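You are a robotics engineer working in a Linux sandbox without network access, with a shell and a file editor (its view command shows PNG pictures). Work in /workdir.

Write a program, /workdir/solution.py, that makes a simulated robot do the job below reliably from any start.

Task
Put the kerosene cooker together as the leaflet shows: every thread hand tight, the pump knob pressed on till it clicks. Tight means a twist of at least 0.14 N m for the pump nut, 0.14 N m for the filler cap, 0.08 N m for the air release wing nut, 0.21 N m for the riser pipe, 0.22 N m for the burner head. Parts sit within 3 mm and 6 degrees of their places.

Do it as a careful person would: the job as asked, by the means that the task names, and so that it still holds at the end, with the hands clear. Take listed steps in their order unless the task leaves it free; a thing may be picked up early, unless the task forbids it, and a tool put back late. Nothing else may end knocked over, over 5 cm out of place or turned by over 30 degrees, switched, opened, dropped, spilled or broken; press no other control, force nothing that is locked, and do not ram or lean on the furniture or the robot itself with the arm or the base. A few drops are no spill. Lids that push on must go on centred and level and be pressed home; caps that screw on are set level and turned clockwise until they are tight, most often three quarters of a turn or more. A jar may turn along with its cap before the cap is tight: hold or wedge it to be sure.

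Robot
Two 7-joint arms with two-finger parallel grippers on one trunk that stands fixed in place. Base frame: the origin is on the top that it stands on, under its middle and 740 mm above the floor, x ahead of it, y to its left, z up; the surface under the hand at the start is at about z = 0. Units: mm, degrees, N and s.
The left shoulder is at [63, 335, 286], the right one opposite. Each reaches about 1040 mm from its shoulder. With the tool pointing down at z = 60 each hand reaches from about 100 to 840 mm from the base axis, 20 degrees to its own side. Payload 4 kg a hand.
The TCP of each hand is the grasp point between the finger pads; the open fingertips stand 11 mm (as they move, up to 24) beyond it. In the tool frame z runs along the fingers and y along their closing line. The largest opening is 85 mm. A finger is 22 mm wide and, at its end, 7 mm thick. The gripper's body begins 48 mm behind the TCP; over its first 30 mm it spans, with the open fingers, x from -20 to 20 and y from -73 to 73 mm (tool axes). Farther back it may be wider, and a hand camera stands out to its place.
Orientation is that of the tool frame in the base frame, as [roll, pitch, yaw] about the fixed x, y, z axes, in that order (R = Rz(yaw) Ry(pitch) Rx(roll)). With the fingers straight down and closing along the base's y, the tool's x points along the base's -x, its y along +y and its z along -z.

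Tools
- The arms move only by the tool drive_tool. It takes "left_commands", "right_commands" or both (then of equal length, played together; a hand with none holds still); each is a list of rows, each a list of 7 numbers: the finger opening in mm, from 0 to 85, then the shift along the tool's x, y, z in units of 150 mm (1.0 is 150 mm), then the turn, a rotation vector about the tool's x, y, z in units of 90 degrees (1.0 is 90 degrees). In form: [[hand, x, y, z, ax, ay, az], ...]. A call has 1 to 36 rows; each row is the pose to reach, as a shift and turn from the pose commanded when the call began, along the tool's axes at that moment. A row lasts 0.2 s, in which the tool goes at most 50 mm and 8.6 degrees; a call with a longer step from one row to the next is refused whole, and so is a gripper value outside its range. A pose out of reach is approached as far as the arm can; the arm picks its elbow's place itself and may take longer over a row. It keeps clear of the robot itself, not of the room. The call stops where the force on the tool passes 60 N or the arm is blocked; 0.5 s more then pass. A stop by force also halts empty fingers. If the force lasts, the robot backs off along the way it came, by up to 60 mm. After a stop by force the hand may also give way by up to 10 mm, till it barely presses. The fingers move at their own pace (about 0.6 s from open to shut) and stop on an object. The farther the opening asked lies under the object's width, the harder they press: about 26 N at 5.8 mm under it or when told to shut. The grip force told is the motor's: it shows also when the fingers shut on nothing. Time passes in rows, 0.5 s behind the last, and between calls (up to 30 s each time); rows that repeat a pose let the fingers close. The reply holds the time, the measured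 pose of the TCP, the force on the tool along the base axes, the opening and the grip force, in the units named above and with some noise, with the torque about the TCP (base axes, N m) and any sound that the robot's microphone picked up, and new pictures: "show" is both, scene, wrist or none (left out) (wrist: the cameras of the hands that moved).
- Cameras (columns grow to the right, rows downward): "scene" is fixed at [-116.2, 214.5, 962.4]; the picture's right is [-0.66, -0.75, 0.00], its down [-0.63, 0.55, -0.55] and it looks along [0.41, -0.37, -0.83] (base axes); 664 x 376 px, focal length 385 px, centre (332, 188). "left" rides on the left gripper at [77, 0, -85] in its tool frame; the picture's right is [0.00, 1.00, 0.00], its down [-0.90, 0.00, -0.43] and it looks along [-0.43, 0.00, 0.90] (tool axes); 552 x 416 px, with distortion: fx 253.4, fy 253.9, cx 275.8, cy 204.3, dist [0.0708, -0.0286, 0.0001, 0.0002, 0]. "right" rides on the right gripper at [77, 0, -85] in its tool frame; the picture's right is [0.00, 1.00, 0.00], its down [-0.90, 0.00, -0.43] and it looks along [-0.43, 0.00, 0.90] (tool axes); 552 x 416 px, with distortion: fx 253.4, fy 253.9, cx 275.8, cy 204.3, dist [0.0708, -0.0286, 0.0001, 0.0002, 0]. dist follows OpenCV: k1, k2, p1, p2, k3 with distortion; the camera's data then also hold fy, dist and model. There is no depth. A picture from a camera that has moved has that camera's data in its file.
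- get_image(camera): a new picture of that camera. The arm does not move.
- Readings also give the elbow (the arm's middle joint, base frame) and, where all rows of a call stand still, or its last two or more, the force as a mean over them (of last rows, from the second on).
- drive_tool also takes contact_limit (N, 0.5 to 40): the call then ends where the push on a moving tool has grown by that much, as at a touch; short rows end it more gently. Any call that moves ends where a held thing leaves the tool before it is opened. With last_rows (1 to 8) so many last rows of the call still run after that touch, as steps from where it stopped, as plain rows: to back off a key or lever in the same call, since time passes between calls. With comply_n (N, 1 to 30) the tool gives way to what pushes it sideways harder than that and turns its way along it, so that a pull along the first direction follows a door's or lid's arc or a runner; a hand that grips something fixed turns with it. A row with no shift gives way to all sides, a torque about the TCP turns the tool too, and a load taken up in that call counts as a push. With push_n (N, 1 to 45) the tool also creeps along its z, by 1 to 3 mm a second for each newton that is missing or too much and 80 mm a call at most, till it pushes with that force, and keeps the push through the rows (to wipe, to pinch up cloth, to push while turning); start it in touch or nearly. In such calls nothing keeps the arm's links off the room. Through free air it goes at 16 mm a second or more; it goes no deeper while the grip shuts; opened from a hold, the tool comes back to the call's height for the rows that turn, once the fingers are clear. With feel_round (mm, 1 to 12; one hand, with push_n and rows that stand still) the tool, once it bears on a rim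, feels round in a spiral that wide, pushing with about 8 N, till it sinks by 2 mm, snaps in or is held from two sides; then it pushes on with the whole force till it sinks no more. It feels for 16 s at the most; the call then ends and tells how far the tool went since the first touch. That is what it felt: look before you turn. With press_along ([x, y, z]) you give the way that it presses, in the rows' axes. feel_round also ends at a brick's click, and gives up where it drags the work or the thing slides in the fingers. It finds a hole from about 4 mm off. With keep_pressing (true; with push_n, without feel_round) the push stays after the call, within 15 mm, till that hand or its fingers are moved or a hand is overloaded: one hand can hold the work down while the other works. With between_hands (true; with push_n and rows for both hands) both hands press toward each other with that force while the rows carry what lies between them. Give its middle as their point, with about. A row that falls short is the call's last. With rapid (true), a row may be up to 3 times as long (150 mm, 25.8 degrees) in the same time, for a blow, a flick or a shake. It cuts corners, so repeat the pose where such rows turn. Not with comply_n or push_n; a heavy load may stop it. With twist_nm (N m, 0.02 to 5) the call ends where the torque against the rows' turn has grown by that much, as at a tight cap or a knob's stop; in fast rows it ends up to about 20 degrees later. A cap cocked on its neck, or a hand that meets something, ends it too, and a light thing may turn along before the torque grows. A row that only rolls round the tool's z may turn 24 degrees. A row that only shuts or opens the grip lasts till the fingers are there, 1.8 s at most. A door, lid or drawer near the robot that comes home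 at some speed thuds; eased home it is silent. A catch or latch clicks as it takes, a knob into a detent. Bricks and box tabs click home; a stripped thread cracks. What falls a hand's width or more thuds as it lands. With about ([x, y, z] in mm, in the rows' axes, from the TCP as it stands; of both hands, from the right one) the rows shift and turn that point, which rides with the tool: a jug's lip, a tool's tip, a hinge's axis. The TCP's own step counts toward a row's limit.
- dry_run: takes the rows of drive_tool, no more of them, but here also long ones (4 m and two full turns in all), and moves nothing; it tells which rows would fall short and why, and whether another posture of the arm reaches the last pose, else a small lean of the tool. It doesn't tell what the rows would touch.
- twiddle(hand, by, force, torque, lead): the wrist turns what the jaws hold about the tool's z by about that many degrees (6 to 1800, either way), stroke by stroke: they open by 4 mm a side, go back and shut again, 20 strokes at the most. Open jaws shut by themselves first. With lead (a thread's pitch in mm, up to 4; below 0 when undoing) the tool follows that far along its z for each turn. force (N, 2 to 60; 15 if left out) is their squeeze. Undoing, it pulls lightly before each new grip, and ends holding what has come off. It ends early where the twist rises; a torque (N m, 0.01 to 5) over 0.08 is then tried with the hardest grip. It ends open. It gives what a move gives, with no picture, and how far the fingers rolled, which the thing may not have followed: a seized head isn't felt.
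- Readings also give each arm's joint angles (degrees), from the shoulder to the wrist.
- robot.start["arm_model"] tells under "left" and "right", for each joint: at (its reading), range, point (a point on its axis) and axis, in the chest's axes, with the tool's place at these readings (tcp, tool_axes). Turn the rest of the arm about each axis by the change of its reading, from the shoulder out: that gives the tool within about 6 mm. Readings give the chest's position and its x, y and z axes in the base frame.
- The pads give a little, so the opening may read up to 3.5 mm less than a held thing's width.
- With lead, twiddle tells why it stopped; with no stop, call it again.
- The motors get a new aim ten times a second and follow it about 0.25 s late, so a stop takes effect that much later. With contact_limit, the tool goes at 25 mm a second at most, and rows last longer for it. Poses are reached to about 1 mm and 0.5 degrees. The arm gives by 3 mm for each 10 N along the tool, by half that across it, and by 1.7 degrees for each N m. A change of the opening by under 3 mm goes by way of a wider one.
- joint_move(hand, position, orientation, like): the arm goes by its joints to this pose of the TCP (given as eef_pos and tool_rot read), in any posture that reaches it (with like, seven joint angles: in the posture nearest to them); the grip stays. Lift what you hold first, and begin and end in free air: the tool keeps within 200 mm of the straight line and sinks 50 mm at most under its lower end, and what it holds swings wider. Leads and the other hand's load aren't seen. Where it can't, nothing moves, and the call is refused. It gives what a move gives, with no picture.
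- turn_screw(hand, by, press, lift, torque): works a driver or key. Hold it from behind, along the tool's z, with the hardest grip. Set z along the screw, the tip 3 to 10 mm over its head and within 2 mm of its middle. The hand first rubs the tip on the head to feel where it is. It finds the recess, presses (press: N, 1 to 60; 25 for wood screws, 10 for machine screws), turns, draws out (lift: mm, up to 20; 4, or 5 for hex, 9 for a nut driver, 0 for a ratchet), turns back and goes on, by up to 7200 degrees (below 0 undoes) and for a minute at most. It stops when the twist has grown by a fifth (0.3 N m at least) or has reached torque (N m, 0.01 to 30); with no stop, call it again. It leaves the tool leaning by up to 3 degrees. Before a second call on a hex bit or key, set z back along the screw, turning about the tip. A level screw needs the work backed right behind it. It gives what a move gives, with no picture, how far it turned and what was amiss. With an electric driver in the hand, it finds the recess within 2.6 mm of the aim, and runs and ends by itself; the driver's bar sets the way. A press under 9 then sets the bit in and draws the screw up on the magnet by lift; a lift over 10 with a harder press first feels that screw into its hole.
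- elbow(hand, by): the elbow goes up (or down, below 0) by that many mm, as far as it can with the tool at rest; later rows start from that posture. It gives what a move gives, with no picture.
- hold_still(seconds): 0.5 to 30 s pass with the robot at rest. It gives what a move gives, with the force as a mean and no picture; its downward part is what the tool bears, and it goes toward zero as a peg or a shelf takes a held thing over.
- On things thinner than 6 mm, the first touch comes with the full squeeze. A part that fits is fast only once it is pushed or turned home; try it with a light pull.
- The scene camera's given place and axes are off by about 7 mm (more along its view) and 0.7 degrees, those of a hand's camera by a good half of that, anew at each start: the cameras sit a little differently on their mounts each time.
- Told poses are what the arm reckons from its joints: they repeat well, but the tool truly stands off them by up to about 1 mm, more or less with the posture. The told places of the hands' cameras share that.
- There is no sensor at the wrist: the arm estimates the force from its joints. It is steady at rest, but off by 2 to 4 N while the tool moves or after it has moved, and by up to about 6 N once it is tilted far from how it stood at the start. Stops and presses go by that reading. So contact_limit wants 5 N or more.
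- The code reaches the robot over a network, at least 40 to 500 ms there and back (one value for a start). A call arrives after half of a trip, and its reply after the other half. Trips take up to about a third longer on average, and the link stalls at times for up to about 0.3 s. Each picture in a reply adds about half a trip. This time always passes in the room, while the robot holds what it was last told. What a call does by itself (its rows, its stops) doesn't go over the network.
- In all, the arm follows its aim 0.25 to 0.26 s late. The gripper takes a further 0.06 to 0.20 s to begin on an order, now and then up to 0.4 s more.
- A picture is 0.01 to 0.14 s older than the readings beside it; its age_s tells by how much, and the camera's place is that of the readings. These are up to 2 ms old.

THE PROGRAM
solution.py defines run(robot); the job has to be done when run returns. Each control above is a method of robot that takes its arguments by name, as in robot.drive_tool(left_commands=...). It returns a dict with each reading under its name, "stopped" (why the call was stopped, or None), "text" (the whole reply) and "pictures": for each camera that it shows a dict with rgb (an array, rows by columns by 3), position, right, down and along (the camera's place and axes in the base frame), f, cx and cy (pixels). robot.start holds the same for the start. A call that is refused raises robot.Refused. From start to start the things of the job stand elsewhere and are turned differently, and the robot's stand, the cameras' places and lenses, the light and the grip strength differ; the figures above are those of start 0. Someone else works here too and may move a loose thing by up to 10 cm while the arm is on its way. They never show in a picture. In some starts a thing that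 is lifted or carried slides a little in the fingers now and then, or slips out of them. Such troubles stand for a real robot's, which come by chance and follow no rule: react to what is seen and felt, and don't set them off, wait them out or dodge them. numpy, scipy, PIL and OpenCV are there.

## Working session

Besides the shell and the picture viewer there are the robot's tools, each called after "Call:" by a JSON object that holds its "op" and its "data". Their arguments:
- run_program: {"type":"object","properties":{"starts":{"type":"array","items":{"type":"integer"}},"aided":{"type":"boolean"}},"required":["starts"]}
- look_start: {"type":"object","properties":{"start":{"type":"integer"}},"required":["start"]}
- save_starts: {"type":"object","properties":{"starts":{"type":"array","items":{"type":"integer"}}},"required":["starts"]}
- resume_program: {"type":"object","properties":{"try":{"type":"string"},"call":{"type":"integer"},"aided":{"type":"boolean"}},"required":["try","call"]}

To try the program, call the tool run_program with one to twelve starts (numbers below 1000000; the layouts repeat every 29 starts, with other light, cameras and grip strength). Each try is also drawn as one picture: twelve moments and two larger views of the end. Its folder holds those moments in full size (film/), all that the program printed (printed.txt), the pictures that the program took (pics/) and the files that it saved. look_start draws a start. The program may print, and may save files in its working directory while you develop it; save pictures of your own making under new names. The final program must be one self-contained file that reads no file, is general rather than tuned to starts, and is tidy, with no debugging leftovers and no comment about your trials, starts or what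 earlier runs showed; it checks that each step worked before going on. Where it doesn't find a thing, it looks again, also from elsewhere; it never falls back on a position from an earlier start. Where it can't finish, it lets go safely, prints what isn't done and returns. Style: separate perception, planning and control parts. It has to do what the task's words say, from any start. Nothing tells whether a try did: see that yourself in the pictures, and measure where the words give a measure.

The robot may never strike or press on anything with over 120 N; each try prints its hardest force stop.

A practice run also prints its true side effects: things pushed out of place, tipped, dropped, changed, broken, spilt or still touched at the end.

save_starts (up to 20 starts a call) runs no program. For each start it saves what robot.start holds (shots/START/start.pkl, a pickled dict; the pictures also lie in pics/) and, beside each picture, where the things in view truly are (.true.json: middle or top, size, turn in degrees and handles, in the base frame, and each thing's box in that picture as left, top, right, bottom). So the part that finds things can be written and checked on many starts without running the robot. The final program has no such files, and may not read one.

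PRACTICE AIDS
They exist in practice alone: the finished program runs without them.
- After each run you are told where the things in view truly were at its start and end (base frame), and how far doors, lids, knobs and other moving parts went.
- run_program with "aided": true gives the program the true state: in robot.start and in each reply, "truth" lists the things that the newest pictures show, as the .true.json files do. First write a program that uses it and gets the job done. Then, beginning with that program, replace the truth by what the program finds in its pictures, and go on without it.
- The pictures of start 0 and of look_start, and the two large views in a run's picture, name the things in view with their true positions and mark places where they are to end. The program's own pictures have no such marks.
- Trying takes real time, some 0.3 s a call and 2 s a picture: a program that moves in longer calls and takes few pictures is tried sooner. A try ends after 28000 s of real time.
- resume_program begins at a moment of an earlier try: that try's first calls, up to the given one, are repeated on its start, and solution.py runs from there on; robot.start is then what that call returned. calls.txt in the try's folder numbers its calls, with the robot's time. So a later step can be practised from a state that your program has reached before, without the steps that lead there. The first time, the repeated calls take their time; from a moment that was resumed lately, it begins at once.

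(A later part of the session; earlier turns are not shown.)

```bash
cd /workdir; ls; wc -l src/*; cat build.sh; cat devcfg.json
```

```text
base1.py
build.sh
c1.py
cam.py
dev.py
devcfg.json
e1.py
e10.py
e2.py
e3.py
e4.py
e5.py
e6.py
e7.py
e8.py
e9.py
f1.py
f2.py
g1.py
g10.py
g11.py
g12.py
g2.py
g3.py
g4.py
g5.py
g6.py
g7.py
g8.py
g9.py
h1.py
h2.py
h3.py
h4.py
h5.py
h6.py
h7.py
mont.py
old
p1.py
p2.py
p3.py
p4.py
p5.py
p6.py
pics
plib.py
pre.py
rp.py
runs
shots
solution.py
src
start0
t1.py
t2.py
t3.py
t4.py
t5.py
t6.py
t7.py
t8.py
tab.py
tankdims.py
tmp
trace.py
   114 src/a_head.py
   148 src/b_shapes.py
    42 src/c_hand.py
   158 src/c_kinds.py
   195 src/d_view.py
    27 src/e_calib.py
   336 src/e_find.py
    46 src/f_kin.py
    95 src/g_room.py
   117 src/i_route.py
    37 src/j_survey.py
   180 src/k_grasp.py
   136 src/l_arm.py
   235 src/m_bench.py
   302 src/n_job.py
  2168 total
#!/bin/bash
# usage: build.sh [extra files]
cd /workdir
cat src/a_head.py src/b_shapes.py src/c_hand.py src/c_kinds.py src/d_view.py src/e_calib.py src/e_find.py src/f_kin.py src/g_room.py src/i_route.py src/j_survey.py src/k_grasp.py src/l_arm.py src/m_bench.py src/n_job.py "$@" > solution.py
python -c "import ast;ast.parse(open('solution.py').read())" && wc -l solution.py
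{"all":{"time":850,"attempts":4,"setbacks":6},
 "14":{"steps":[1,4,5,3,0,6],"measure":1},
 "9":{"steps":[0,6,7,8,9,10],"measure":1},
 "4":{"steps":[11,12,13,14,15,1,4,5]},
 "0":{"steps":[0,6,7,8,9,10]},
 "18":{"steps":[3,11,12,13,14,15]},
 "3":{"steps":[2,11,12,13,14,15]}}
```

```bash
cd /workdir; cat src/a_head.py src/b_shapes.py src/c_hand.py src/c_kinds.py
```

```text
"""Assemble the kerosene cooker of the leaflet with a two-armed robot."""
import copy
import itertools
import math
from dataclasses import dataclass, field
from functools import cached_property, lru_cache

import cv2
import numpy as np
from scipy import ndimage
from scipy.spatial import ConvexHull, cKDTree
from scipy.spatial.distance import cdist
from scipy.spatial.transform import Rotation

# =============================================================================
# Geometry (mm and degrees; a pose is a 4 x 4 matrix)
# =============================================================================

X, Y, Z = np.eye(3)


def unit(v):
    v = np.asarray(v, float)
    return v / np.maximum(np.linalg.norm(v, axis=-1, keepdims=True), 1e-9)


def pose_of(position=(0, 0, 0), axes=np.eye(3)):
    pose = np.eye(4)
    pose[:3, :3], pose[:3, 3] = axes, position
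    return pose


def shift(x=0.0, y=0.0, z=0.0):
    return pose_of((x, y, z))


def turn(axis, degrees=1.0):
    return pose_of(axes=Rotation.from_rotvec(np.multiply(axis, math.radians(degrees))).as_matrix())


def inverse(pose):
    return pose_of(-pose[:3, :3].T @ pose[:3, 3], pose[:3, :3].T)


def carry(pose, points):
    return np.asarray(points, float) @ pose[:3, :3].T + pose[:3, 3]


def nudge(six):
    """The pose for a shift and a rotation vector."""
    return shift(*six[:3]) @ turn(six[3:])


def rotation_vector(pose):
    return Rotation.from_matrix(pose[:3, :3]).as_rotvec(degrees=True)


def unwrapped(vectors):
    """Rotation vectors, each lengthened by whole turns so that it continues the one before."""
    chain = [np.zeros(3)]
    for vector in vectors:
        chain.append(min((vector + 360 * k * unit(vector) for k in (0, -1, 1)), key=lambda v: np.linalg.norm(v - chain[-1])))
    return np.array(chain[1:])


def angle_between(a, b):
    return math.degrees(math.acos(np.clip(unit(a) @ unit(b), -1, 1)))


def tilt_of(pose):
    return angle_between(pose[:3, 2], Z)


def heading(v):
    return math.degrees(math.atan2(v[1], v[0]))


def bearing(degrees):
    return np.array([math.cos(math.radians(degrees)), math.sin(math.radians(degrees)), 0.0])


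def wrapped(degrees, period=360.0):
    return (degrees + period / 2) % period - period / 2


def flat_distance(a, b):
    return math.hypot(a[0] - b[0], a[1] - b[1])


def pose_gap(a, b, reach):
    """How far apart two poses are, counting a turn by how far it moves points at some distance from their origin."""
    return np.linalg.norm((a - b)[:3, 3]) + reach * math.radians(np.linalg.norm(rotation_vector(inverse(a) @ b)))


def lattice(*axes):
    return np.stack(np.meshgrid(*axes, indexing="ij"), -1).reshape(-1, len(axes))


def span(reach, step):
    return np.arange(-int(reach / step), int(reach / step) + 1) * float(step)


def shifted(pose, offsets):
    poses = np.tile(pose, (len(offsets), 1, 1))
    poses[:, :3, 3] += offsets
    return poses


def beads(corners, spacing=25):
    """Points strung along a chain of straight lines."""
    return np.concatenate([np.linspace(a, b, 2 + int(np.linalg.norm(np.subtract(b, a)) / spacing))
                           for a, b in itertools.pairwise(corners)])


class Lathe:
    """A solid of revolution about an upright axis; its outline (radius, height) runs anticlockwise."""

    def __init__(self, outline, at=(0, 0)):
        self.at = np.array([*at, 0.0])
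        self.a = np.array(outline, float)
        self.b = np.roll(self.a, -1, axis=0)
        self.normal = unit((self.b - self.a)[:, ::-1] * [1, -1])
        self.faces = np.flatnonzero(self.a[:, 0] + self.b[:, 0] > 0)

    def _points(self, radius, angle, height):
        return np.stack(np.broadcast_arrays(radius * np.cos(angle), radius * np.sin(angle), height), -1)

    def edges(self, eye, spacing):
        """Points, tangents and outward directions of the creases and outlines that may show from the eye."""
        eye = eye - self.at
        away, facing = max(math.hypot(eye[0], eye[1]), 1e-6), math.atan2(eye[1], eye[0])
        found = []
        for k in self.faces:
            (r, z), n, before = self.a[k], self.normal[k], self.normal[k - 1]
            if r > 0:
                count = max(8, int(2 * math.pi * r / spacing))
                angle = np.arange(count) * 2 * math.pi / count
                sight = np.c_[away * np.cos(angle - facing) - r, np.full(count, eye[2] - z)]
                front, front_before = sight @ n > 0, sight @ before > 0
                angle = angle[front | front_before if n @ before < 0.87 else front != front_before]
                out = unit(n + before)
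                found.append((self._points(r, angle, z), self._points(1, angle + math.pi / 2, 0),
                              self._points(out[0], angle, out[1])))
            if n[0] > 0.05:
                cosine = (n[0] * r - n[1] * (eye[2] - z)) / (n[0] * away)
                if abs(cosine) < 1:
                    run = self.b[k] - self.a[k]
                    count = max(1, round(math.hypot(*run) / spacing))
                    along = np.tile(self.a[k] + np.outer((np.arange(count) + 0.5) / count, run), (2, 1))
                    angle = facing + np.repeat([-1, 1], count) * math.acos(cosine)
                    found.append((self._points(along[:, 0], angle, along[:, 1]),
                                  self._points(run[0], angle, run[1]), self._points(n[0], angle, n[1])))
        points, tangents, outward = map(np.concatenate, zip(*found))
        return points + self.at, unit(tangents), outward

    def skin(self, spacing):
        """Points spread evenly over the surface, with their normals."""
        found = []
        for k in self.faces:
            run = self.b[k] - self.a[k]
            rings = max(1, round(math.hypot(*run) / spacing))
            for r, z in self.a[k] + np.outer((np.arange(rings) + 0.5) / rings, run):
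                count = max(3, int(2 * math.pi * r / spacing))
                angle = np.arange(count) * 2 * math.pi / count
                found.append((self._points(r, angle, z), self._points(self.normal[k, 0], angle, self.normal[k, 1])))
        points, normals = map(np.concatenate, zip(*found))
        return points + self.at, normals

    def hides(self, points, eye):
        """Which of the points lie behind this solid."""
        p, d = points - self.at, eye - points
        qa, qb, qc = [v[:, None] for v in ((d[:, :2] ** 2).sum(1), (p[:, :2] * d[:, :2]).sum(1), (p[:, :2] ** 2).sum(1))]
        (r0, z0), (r1, z1) = self.a[self.faces].T, self.b[self.faces].T
        pz, dz, flat = p[:, 2:], d[:, 2:], z0 == z1
        with np.errstate(all="ignore"):
            t = (z0[flat] - pz) / dz
            radius = np.sqrt(qa * t * t + 2 * qb * t + qc)
            hit = ((t > 0) & (t < 1) & ((radius - r0[flat]) * (radius - r1[flat]) <= 0)).any(1)
            r0, z0, r1, z1 = r0[~flat], z0[~flat], r1[~flat], z1[~flat]
            slope = (r1 - r0) / (z1 - z0)
            u, v = r0 + slope * (pz - z0), slope * dz
            a, b, c = qa - v * v, qb - u * v, qc - u * u
            root = np.sqrt(b * b - a * c)
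            for t in ((-b - root) / a, (-b + root) / a):
                z = pz + t * dz
                hit |= ((t > 0) & (t < 1) & ((z - z0) * (z - z1) <= 0)).any(1)
        return hit


class Plate:
    """A convex outline (x, z), anticlockwise, drawn out along y from `near` to `far` and then placed."""

    def __init__(self, outline, near, far, place=np.eye(4)):
        outline = np.array(outline, float)
        n = len(outline)
        self.corners = carry(place, [(x, y, z) for y in (near, far) for x, z in outline])
        side = unit((np.roll(outline, -1, axis=0) - outline)[:, ::-1] * [1, -1])
        self.normals = np.array([(x, 0, z) for x, z in side] + [-Y, Y]) @ place[:3, :3].T
        self.offsets = (self.normals @ self.corners.T).max(1)
        self.lines = [line for k in range(n) for line in (
            (k, (k + 1) % n, k, n), (n + k, n + (k + 1) % n, k, n + 1), (k, n + k, k, (k - 1) % n))]

    def edges(self, eye, spacing):
        front = self.normals @ eye > self.offsets
        found = []
        for i, j, f, g in self.lines:
            if front[f] != front[g] or front[f] and self.normals[f] @ self.normals[g] < 0.6:
                run = self.corners[j] - self.corners[i]
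                count = max(1, round(np.linalg.norm(run) / spacing))
                found.append((self.corners[i] + np.outer((np.arange(count) + 0.5) / count, run),
                              np.tile(unit(run), (count, 1)), np.tile(unit(self.normals[f] + self.normals[g]), (count, 1))))
        return tuple(map(np.concatenate, zip(*found))) if found else (np.zeros((0, 3)),) * 3

    def skin(self, spacing):
        found = []
        for normal, offset in zip(self.normals, self.offsets):
            corners = self.corners[self.corners @ normal > offset - 1e-6]
            u = unit(corners[1] - corners[0])
            basis = np.array([u, np.cross(normal, u)])
            low, high = (corners @ basis.T).min(0), (corners @ basis.T).max(0)
            counts = np.maximum(1, np.round((high - low) / spacing)).astype(int)
            cells = (np.array(list(np.ndindex(*counts))) + 0.5) / counts
            points = (low + cells * (high - low)) @ basis + offset * normal
            points = points[(points @ self.normals.T < self.offsets + 1e-6).all(1)]
            found.append((points, np.tile(normal, (len(points), 1))))
        return tuple(map(np.concatenate, zip(*found)))

    def distance(self, points):
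        """How far outside the plate each point lies at the least; below zero inside."""
        return (points @ self.normals.T - self.offsets).max(1)

    def hides(self, points, eye):
        rate = (eye - points) @ self.normals.T
        t = (self.offsets - points @ self.normals.T) / np.where(np.abs(rate) < 1e-9, 1e-9, rate)
        enter = np.where(rate <= -1e-9, t, 0).max(1)
        return np.maximum(enter, 0) < np.minimum(np.where(rate > -1e-9, t, 1).min(1), 1)


def rectangle(x0, x1, z0, z1):
    return [(x0, z0), (x1, z0), (x1, z1), (x0, z1)]


def post(outline, at=(0, 0)):
    """A solid of revolution that is closed on its axis."""
    return Lathe([(0, outline[0][1]), *outline, (0, outline[-1][1])], at)


def skin_of(solids, spacing):
    return tuple(map(np.concatenate, zip(*(solid.skin(spacing) for solid in solids))))


def hidden(points, eye, bodies):
    """Which points lie behind any of the bodies, each given as (solids, pose)."""
    behind = np.zeros(len(points), bool)
    for solids, pose in bodies:
        back = inverse(pose)
        local, local_eye = carry(back, points), carry(back, eye)
        for solid in solids:
            behind[~behind] = solid.hides(local[~behind], local_eye)
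    return behind


def fingertip(width):
    """How far the fingertips stand beyond the tool's centre at an opening."""
    return 24.2 - 57.15 + math.sqrt(57.15 ** 2 - (width / 2 - 5) ** 2)


def both_sides(outline, depth):
    return [Plate(outline, -depth, depth, turn(Z, side)) for side in (90, -90)]


def pads(width):
    tip = fingertip(width)
    return both_sides(rectangle(width / 2 + 0.15, width / 2 + 6.8, tip - 37.1, tip), 10.85)


def fingers(width):
    """The fingers, their links and the palm, in the tool's frame."""
    y, tip, wide = width / 2, fingertip(width), 62 + width / 8
    return (both_sides([(y, tip - 38), (y + 14, tip - 38), (y + 12, tip - 14), (y + 7, tip), (y, tip)], 11)
            + both_sides([(5, -78), (wide, -78), (wide, -62), (y + 31, tip - 46), (y + 13, tip - 35), (y + 1, tip - 38)], 20)
            + [Plate(rectangle(-20, 20, -78, -48), -38, 38)])


WRIST = [Plate([47 * bearing(45 * k + 22.5)[:2] for k in range(8)], 78, 340, turn(X, -90)),
         Plate(rectangle(-54, 100, -130, -76), -19, 19), Plate(rectangle(30, 76, -172, -128), -48, 48)]


@lru_cache(maxsize=None)
def hand_solids(width):
    return fingers(width) + WRIST


@lru_cache(maxsize=None)
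def hand_points(width):
    """Points all over the hand, with its camera and wrist."""
    return np.concatenate([skin_of(hand_solids(width), 24)[0], *(plate.corners for plate in hand_solids(width))])


def hand_down(position, camera_side):
    """The tool's pose with the fingers down and the camera on the side of that bearing."""
    return shift(*position) @ turn(Z, camera_side) @ turn(X, 180)


@dataclass(frozen=True)
class Hold:
    """A stretch of a part that the pads can close on, along the z of `frame` and across its y."""
    low: float
    high: float
    width: float
    floor: float                # the fingers stay above this height of the upright part
    frame: tuple = (0.0, 0.0)   # its bearing and distance from the part's axis
    is_round: bool = True


@dataclass(frozen=True)
class Thread:
    travel: float       # from resting on the thread to seated
    pitch: float
    tight: float        # N m


@dataclass(eq=False)
class Kind:
    """A kind of thing. Its frame has the origin under its middle and z up when it stands as in the cooker."""
    name: str
    solids: list
    colour: tuple               # logarithms of green / red and green / blue against grey, and of brightness against the table
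    holds: tuple = ()
    rests: tuple = (0,)         # the tilts at which it can lie still
    period: float = 0.0         # the turn about z after which it looks the same; 0 if it is round
    filling: tuple = ()         # solids that take up room but whose edges can't be foretold

    @cached_property
    def skin(self):
        size = np.ptp(skin_of(self.solids, 10)[0], axis=0).prod() ** (1 / 3)
        return skin_of(self.solids, np.clip(size / 14, 2.0, 5.0))

    @cached_property
    def points(self):
        rims = [solid.edges(np.array([1.0, 2.0, height]), 3.0)[0] for solid in self.solids for height in (-900, 900)]
        return np.concatenate([self.skin[0], *rims, *(solid.skin(3.0)[0] for solid in self.filling)])

    @cached_property
    def hull(self):
        return self.points[ConvexHull(self.points).vertices]

    @cached_property
    def height(self):
        return self.points[:, 2].max()

    @cached_property
    def middle(self):
        return self.height / 2 * Z

    @cached_property
    def radius(self):
        return np.linalg.norm(self.hull - self.middle, axis=1).max()


@dataclass(eq=False)
class Thing:
    kind: Kind
    pose: np.ndarray
    quality: float = 1.0        # how well the pictures bear it out, from 0 to 1
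    edges: int = 0              # how many points of its edges they showed

    @property
    def evidence(self):
        return self.quality * self.edges ** 0.3 * (1 if tilt_of(self.pose) < 1 else 0.92)

    @property
    def points(self):
        return carry(self.pose, self.kind.points)

    @property
    def middle(self):
        return carry(self.pose, self.kind.middle)

    @property
    def body(self):
        return self.kind.solids, self.pose


BRASS, WOOD, IRON = (-0.27, 0.75, -0.2), (-0.25, 0.28, -0.27), (-0.02, 0.02, -0.6)
PUMP_AT, FILLER_AT, AIR_AT = (54, 0), (-54, 0), (0, -56)
SOCKETS = [tuple(97 * bearing(45 + 90 * k)[:2]) for k in range(4)]

TANK = Kind("tank", [
    post([(70, 10), (80, 14), (84, 20), (85, 28), (85, 50), (83.5, 57), (79, 63), (70, 68), (50, 73), (25, 76), (1, 77)]),
    post([(14.4, 50), (14.4, 103), (10.5, 103), (10.5, 113), (7.6, 113), (7.6, 52)], PUMP_AT),
    post([(15.6, 50), (15.6, 85), (11.6, 85), (11.6, 95), (8.8, 95), (8.8, 52)], FILLER_AT),
    post([(13, 50), (13, 85.4), (4, 85.4), (4, 93.7)]),
    post([(7.5, 50), (7.5, 85.1), (3, 85.1), (3, 92.4)], AIR_AT),
    *(post([(9.5, 0), (9.5, 75), (7.6, 75), (6, 73), (6, 20)], at) for at in SOCKETS)], BRASS, period=360)
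BOARD = Kind("parts board", [Plate(rectangle(-150, 150, 0, 8), -135, 135)], WOOD, period=180)
STAND = Kind("washer's stand", [Plate(rectangle(-15, 15, 0, 8), -6, 6)], WOOD, period=180)
RACK = Kind("rod holder", [Plate(rectangle(-130, 130, 0, 40), -28, 28)], WOOD, period=180)
RACK_HOLES = [(52.0 * k, 0.0, 6.0) for k in range(-2, 3)]

WASHER = Kind("fibre washer", [Lathe(rectangle(5.5, 12.1, 0, 3))], (-0.56, 0.31, -0.28), (Hold(0, 3, 24.2, -2),))
PLUNGER = Kind("pump plunger", [post([(6.8, 0), (7.4, 9.3), (3, 9.3), (3, 78), (1.8, 80)])], (-0.03, 0.05, -0.2),
               (Hold(60, 78, 6, 58),), (93,))
WING_NUT = Kind("air release wing nut", [post([(6.5, 0), (6.5, 13)]), Plate(rectangle(-12.6, 12.6, 13, 28), -2, 2)], BRASS,
                (Hold(14, 28, 4, 14, is_round=False),), (0, 100), 180)
FILLER_CAP = Kind("filler cap", [Lathe([(0, 10), (12, 10), (12, 0), (17.3, 0), (17.3, 14), (14.1, 17), (0, 17)])],
                  (-1.0, 0.1, -0.7), (Hold(0, 14, 34.6, 4),), (0, 90, 180))
PUMP_NUT = Kind("pump nut", [Lathe([(3.1, 10), (11, 10), (11, 0), (15.9, 0), (15.9, 15), (3.1, 15)])], BRASS,
                (Hold(0, 15, 31.8, 3),), (0, 90, 180))
KNOB = Kind("pump knob", [post([(4, 8), (4, 0), (7.6, 0), (7.6, 8.7), (13, 12.3), (13, 20.3), (9.1, 25)])], (-0.02, 0.02, -0.76),
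            (Hold(12.3, 20.3, 26, 9),), (0, 68, 90, 180))
RISER = Kind("riser pipe", [post([(13.6, 0), (13.6, 14), (6.7, 14), (6.7, 46.8), (10.4, 46.8), (10.4, 50), (4.4, 50), (4.4, 63)])],
             BRASS, (Hold(0, 14, 27.2, 3),), (0, 94))
DISH = Kind("priming dish", [Lathe([(5.6, 0), (25, 0), (26, 12.7), (24.5, 12.7), (23.6, 2.7), (5.6, 2.7)])], (-0.54, 0.39, -0.4),
            (Hold(0, 13, 52, 2),), (0, 180))
HEAD = Kind("burner head", [post([(11.6, 0), (11.6, 16), (7, 19)]),
                            post([(24.8, 35.6), (24.8, 46.2), (22.3, 46.2), (22.3, 39), (9.1, 39), (9.1, 52.2)])],
            (-0.2, 0.32, -0.4), (Hold(36, 46, 50, 32),), (0, 71, 162), filling=(post([(10, 18), (17, 25), (17, 36)]),))
INNER_CAP = Kind("inner burner cap", [Lathe([(0, 18), (9.7, 18), (9.7, 0), (13.5, 0), (13.5, 18.4), (8, 20.3), (0, 21)])],
                 (0.04, 0.0, -0.13), (Hold(0, 18.4, 27, 9),), (0, 90, 180))
OUTER_CAP = Kind("outer burner cap", [Lathe([(0, 25), (18, 25), (18, 0), (21, 0), (20.2, 25.6), (12, 28.3), (0, 29)])], IRON,
                 (Hold(0, 26, 42, 12),), (0, 90, 180))
LEG = Kind("cooker leg", [post([(6, 0), (6, 185), (3.5, 185), (3.5, 193), (1, 199)])], (0.22, -0.25, -0.7),
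           (Hold(155, 182, 12, 155),), (90,))
PAN_SUPPORT = Kind("pan support", [
    Lathe(rectangle(88, 105, 0, 3)), *(Lathe(rectangle(4, 11, 0, 4), at) for at in SOCKETS),
    *(Plate([(88, 3), (105, 3), (105, 22), (44, 22), (44, 12)], -2, 2, turn(Z, 90 * k)) for k in range(4))], IRON,
    tuple(Hold(9, 22, 4, 8, (0, x), False) for x in (-56, 56)), period=90)
SMALL_PARTS = (WASHER, WING_NUT, FILLER_CAP, PUMP_NUT, KNOB, RISER, DISH, HEAD, INNER_CAP, OUTER_CAP)


@dataclass(frozen=True)
class Step:
    """A step of the leaflet; heights are those of the part's foot over the table."""
    kind: Kind
    at: tuple
    entry: float        # clear above what it goes onto
    seat: float         # home
    thread: Thread = None

    @property
    def place(self):
        return shift(*self.at, self.seat)

    @property
    def needs_force(self):
        return self.thread is not None or self.kind is KNOB

    @property
    def give(self):
        """How far above its seat the part may come to rest when it is merely lowered."""
        return self.thread.travel + 2 if self.thread else 8.5 if self.kind is KNOB else 4


STEPS = (Step(WASHER, (0, 0), 94, 86), Step(PLUNGER, PUMP_AT, 113, 78),
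         Step(WING_NUT, AIR_AT, 93, 86, Thread(6.0, 1.0, 0.08)), Step(FILLER_CAP, FILLER_AT, 95, 86, Thread(4.5, 1.5, 0.14)),
         Step(PUMP_NUT, PUMP_AT, 158, 104, Thread(4.5, 1.5, 0.14)), Step(KNOB, PUMP_AT, 158, 149),
         Step(RISER, (0, 0), 94, 89, Thread(4.5, 1.5, 0.21)), Step(DISH, (0, 0), 152, 139),
         Step(HEAD, (0, 0), 152, 141, Thread(5.0, 1.5, 0.22)), Step(INNER_CAP, (0, 0), 193, 181), Step(OUTER_CAP, (0, 0), 202, 181),
         *(Step(LEG, at, 75, 30) for at in SOCKETS), Step(PAN_SUPPORT, (0, 0), 229, 216))
```

```bash
cd /workdir; cat src/d_view.py src/e_calib.py
```

```text
TABLE_TINT = np.float32([0.23, 0.10])


class Lens:
    """Where a camera sits on what carries it, and how it sees the colour of the table."""

    def __init__(self, mount):
        self.mount, self.table = mount, None

    def learn_table(self, views):
        tints = np.concatenate([view.tint[view.open > 0] for view in views])
        self.table = np.median(tints[tints[:, 0] > 0.7 * np.percentile(tints[:, 0], 92)], axis=0)


def camera_pose(picture):
    axes = np.array([picture["right"], picture["down"], picture["along"]]).T
    return pose_of(picture["position"], Rotation.from_matrix(axes).as_matrix())


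class View:
    """A picture, with the pose of the tool that carried the camera and the opening of its fingers."""

    def __init__(self, picture, lens, tool=np.eye(4), width=None):
        self.lens, self.tool, self.width = lens, tool, width
        self.focal = np.array([picture["f"], picture.get("fy", picture["f"])])
        self.centre = np.array([picture["cx"], picture["cy"]]) - 0.5
        self.radial = np.array(picture.get("dist", (0, 0)))[:2]
        self.rgb = cv2.GaussianBlur(np.asarray(picture["rgb"], np.float32), (0, 0), 0.6)
        self.open = np.zeros(self.rgb.shape[:2], np.uint8)
        self.open[3:-3, 3:-3] = 255

    @property
    def pose(self):
        return self.tool @ self.lens.mount

    @property
    def eye(self):
        return self.pose[:3, 3]

    def project(self, points):
        local = carry(inverse(self.pose), points)
        xy = np.clip(local[..., :2] / np.maximum(local[..., 2:], 1e-3), -4, 4)
        r2 = np.minimum((xy ** 2).sum(-1, keepdims=True), 2.2)
        return xy * (1 + self.radial[0] * r2 + self.radial[1] * r2 ** 2) * self.focal + self.centre

    def rays(self, pixels):
        bent = (np.asarray(pixels, float) - self.centre) / self.focal
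        xy = bent
        for _ in range(5):
            r2 = (xy ** 2).sum(-1, keepdims=True)
            xy = bent / (1 + self.radial[0] * r2 + self.radial[1] * r2 ** 2)
        return unit(np.concatenate([xy, np.ones_like(xy[..., :1])], -1)) @ self.pose[:3, :3].T

    def on_plane(self, pixels, height):
        rays = self.rays(pixels)
        return self.eye + rays * (height - self.eye[2]) / np.minimum(rays[..., 2:], -1e-3)

    def shows(self, pixels):
        return sample(self.open, pixels) > 250

    def silhouette(self, clouds, margin):
        """A mask over the convex hulls of some sets of points."""
        mask = np.zeros_like(self.open)
        for cloud in clouds:
            hull = cv2.convexHull(np.round(self.project(cloud) * 8).astype(np.int32))
            cv2.fillConvexPoly(mask, hull, 255, shift=3)
        return cv2.dilate(mask, disc(margin)) > 0

    def mask_fingers(self):
        self.open[self.silhouette([carry(self.tool, plate.corners) for plate in fingers(self.width)], 2)] = 0
        return self

    @property
    def tint(self):
        """The logarithms of green over red and of green over blue."""
        logs = np.log(cv2.GaussianBlur(self.rgb, (0, 0), 1.0) + 6)
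        return logs[..., 1:2] - logs[..., ::2]

    @cached_property
    def bare(self):
        """A mask of the bare table: patches of its colour, with the glare that they shade into."""
        green, blue = np.moveaxis(self.tint - self.lens.table * [0, 1], 2, 0).astype(np.float32)
        green /= self.lens.table[0]
        bright = np.log(cv2.GaussianBlur(self.rgb[..., 1], (0, 0), 1.0) + 25)
        steep = [np.hypot(*np.gradient(cv2.GaussianBlur(image, (0, 0), 1.0))) for image in (green, bright)]
        smooth = self.open * ((green > 0.15) & (np.abs(blue) < 0.17) & (steep[0] < 0.045) & (steep[1] < 0.05))
        count, patches = cv2.connectedComponents(cv2.morphologyEx(smooth, cv2.MORPH_OPEN, disc(3)), connectivity=4)
        sure = ndimage.mean(green > 0.78, patches, np.arange(count)) > 0.3
        sure[0] = False
        return cv2.dilate(np.uint8(255) * sure[patches], disc(1))

    @cached_property
    def colour(self):
        """The tint against grey, and the logarithm of the brightness against that of the table nearby."""
        bright, bare = np.log(self.rgb[..., 1] + 6), np.float32(self.bare[::8, ::8] > 0)
        level = (cv2.GaussianBlur(bare * bright[::8, ::8], (0, 0), 7) + 0.01 * np.median(bright)) / (cv2.GaussianBlur(bare, (0, 0), 7) + 0.01)
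        return np.dstack([self.tint - self.lens.table + TABLE_TINT, bright - cv2.resize(level, bright.shape[::-1])]).astype(np.float32)

    @cached_property
    def flow(self):
        """The strength of edges with twice their direction, as two channels."""
        gx, gy = (cv2.Sobel(self.rgb, cv2.CV_32F, *d, scale=0.25) for d in ((1, 0), (0, 1)))
        tensor = np.dstack([(gx * gx - gy * gy).sum(2), 2 * (gx * gy).sum(2)])
        tensor /= (self.rgb.mean(2, keepdims=True) + 40) ** 2
        tensor /= np.linalg.norm(tensor, axis=2, keepdims=True) + 0.12 ** 2
        return cv2.GaussianBlur(tensor * (self.open[..., None] > 0), (0, 0), 1.0)


def disc(radius):
    return cv2.getStructuringElement(cv2.MORPH_ELLIPSE, (2 * radius + 1,) * 2)


def sample(image, pixels):
    """The image at an array of pixel positions, interpolated."""
    flat = np.asarray(pixels, np.float32).reshape(-1, 2)
    count = len(flat)
    grid = np.zeros((count // 512 + 1, 512, 2), np.float32)
    grid.reshape(-1, 2)[:count] = flat
    values = cv2.remap(image, grid, None, cv2.INTER_LINEAR).reshape(-1, *image.shape[2:])[:count]
    return values.reshape(np.shape(pixels)[:-1] + image.shape[2:])


def contour(view, solids, pose, others=(), spacing=2.5):
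    """A body's visible edge points and outward directions (in its own frame), and their pixels and normals in the picture."""
    eye = carry(inverse(pose), view.eye)
    step = spacing * np.linalg.norm(eye) / view.focal[0]
    points, tangents, outward = map(np.concatenate, zip(*(solid.edges(eye, step) for solid in solids)))
    pixels = view.project(carry(pose, points))
    keep = view.shows(pixels)
    keep[keep] = ~hidden(carry(pose, points + 0.25 * outward)[keep], view.eye, [(solids, pose), *others])
    points, pixels = points[keep], pixels[keep]
    along = unit(view.project(carry(pose, points + 0.1 * tangents[keep])) - pixels)
    return points, outward[keep], pixels, along[:, ::-1] * [1, -1]


def edge_match(view, solids, pose, trials, others, spacing):
    """How well a body's edges meet the picture's at each of some poses near the given one: (sums, count)."""
    points, _, _, normals = contour(view, solids, pose, others, spacing)
    wanted = np.c_[normals[:, 0] ** 2 - normals[:, 1] ** 2, 2 * normals.prod(1)]
    moved = points @ trials[:, :3, :3].transpose(0, 2, 1) + trials[:, None, :3, 3]
    return (sample(view.flow, view.project(moved)) * wanted).sum((1, 2)), len(points)


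def nearest_edges(view, pixels, normals, sigma):
    """For each pixel: how far along its normal the likeliest edge lies, and how clear it is (0 to 1)."""
    steps = span(math.ceil(2.5 * sigma) + 1, 0.5)
    line = pixels[:, None] + steps[:, None] * normals[:, None]
    along = (normals[:, ::-1] * [1, -1])[:, None]
    profile = sum(sample(view.rgb, line + k * along) for k in (-1, 0, 1)) / 3
    slope = np.linalg.norm(profile[:, 2:] - profile[:, :-2], axis=-1) / (profile[:, 1:-1].mean(-1) + 40)
    before, here, after = slope[:, :-2], slope[:, 1:-1], slope[:, 2:]
    clarity = here ** 2 / (here ** 2 + 0.06 ** 2) * ((here >= before) & (here > after)) * view.shows(line[:, 2:-2])
    best = np.argmax(clarity * here ** 0.25 * np.exp(-0.5 * (steps[2:-2] / sigma) ** 2), axis=1)
    pick = np.arange(len(pixels)), best
    fine = (before[pick] - after[pick]) / np.minimum(before[pick] - 2 * here[pick] + after[pick], -1e-9) / 2
    return steps[2:-2][best] + 0.5 * np.clip(fine, -0.5, 0.5), clarity[pick]


@dataclass
class Fit:
    values: np.ndarray
    support: float      # the share of the model's edges that the pictures confirm
    count: int


def fit_edges(scene, start, slack, sigmas=(3, 2, 1.2, 0.8, 0.8), spacing=2.5, swell=0.01):
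    """Adjust some values until the edges of bodies meet those in the pictures.

    scene(values) lists (view, solids, their pose, bodies in front); slack tells how far each value
    is expected to be from its start, and swell how much thicker or thinner the bodies may look."""
    start, slack = np.append(start, 0.0), np.append(slack, swell)
    values = start.copy()
    miss = clarity = np.zeros(0)
    for sigma in sigmas:
        found = []
        for view, solids, pose, others in scene(values[:-1]):
            points, outward, pixels, normals = contour(view, solids, pose, others, spacing)
            offset, clear = nearest_edges(view, pixels, normals, sigma)
            found.append((points, outward, normals, (pixels * normals).sum(1) + offset, clear))

        def misses(trial):
            return np.concatenate([(view.project(carry(pose, points + trial[-1] * outward)) * normals).sum(1) - goal
                                   for (view, _, pose, _), (points, outward, normals, goal, _) in zip(scene(trial[:-1]), found)])

        clarity, miss = np.concatenate([entry[-1] for entry in found]), misses(values)
        jacobian = np.array([(misses(values + 0.01 * e) - miss) / 0.01 for e in np.eye(len(values))]).T
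        for _ in range(4):
            weight = clarity / (1 + (miss / (0.6 * sigma)) ** 2) ** 2
            info = jacobian.T @ (weight[:, None] * jacobian) + np.diag(slack ** -2.0)
            step = -np.linalg.solve(info, jacobian.T @ (weight * miss) + (values - start) / slack ** 2)
            values, miss = values + step, miss + jacobian @ step
    support = float(np.mean(clarity * np.exp(-0.5 * (miss / 0.8) ** 2))) if len(miss) else 0.0
    return Fit(values[:-1], support, len(miss))


def remounted(view, change, pose):
    """Where a body would have to be for the view to show it as a camera moved by `change` does."""
    return view.pose @ inverse(change) @ inverse(view.pose) @ pose


def calibrate_on_pads(views):
    """Correct the mount of a hand's camera from pictures of its own finger pads."""
    lens, offsets = views[0].lens, lattice(*[span(14, 1.5)] * 3)
    match = sum(edge_match(view, pads(view.width), view.tool, shifted(view.tool, -offsets @ view.tool[:3, :3].T), (), 6)[0]
                for view in views)
    lens.mount = shift(*offsets[np.argmax(match)]) @ lens.mount
    fit = fit_edges(lambda v: [(view, pads(view.width), remounted(view, nudge(v), view.tool), ()) for view in views],
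                    np.zeros(6), [2, 2, 2, 0.3, 0.3, 0.3], (3, 2, 1.5, 1, 0.8, 0.8))
    lens.mount = lens.mount @ nudge(fit.values)


def calibrate_on_tank(views, tank, scenery):
    """Correct the mount of a hand's camera from views all around the tank; tell the tank's pose."""
    def moved(values):
        return tank @ shift(*values[:2]) @ turn(Z, values[2])

    fit = fit_edges(lambda v: [(view, TANK.solids, remounted(view, nudge(v[3:]), moved(v)), blockers(view, TANK, tank, scenery)) for view in views],
                    np.zeros(9), [3, 3, 2, 1.5, 1.5, 1.5, 0.5, 0.5, 0.5], (5, 4, 3, 2, 1.5, 1, 0.8, 0.8))
    views[0].lens.mount = views[0].lens.mount @ nudge(fit.values[3:])
    return moved(fit.values)
```

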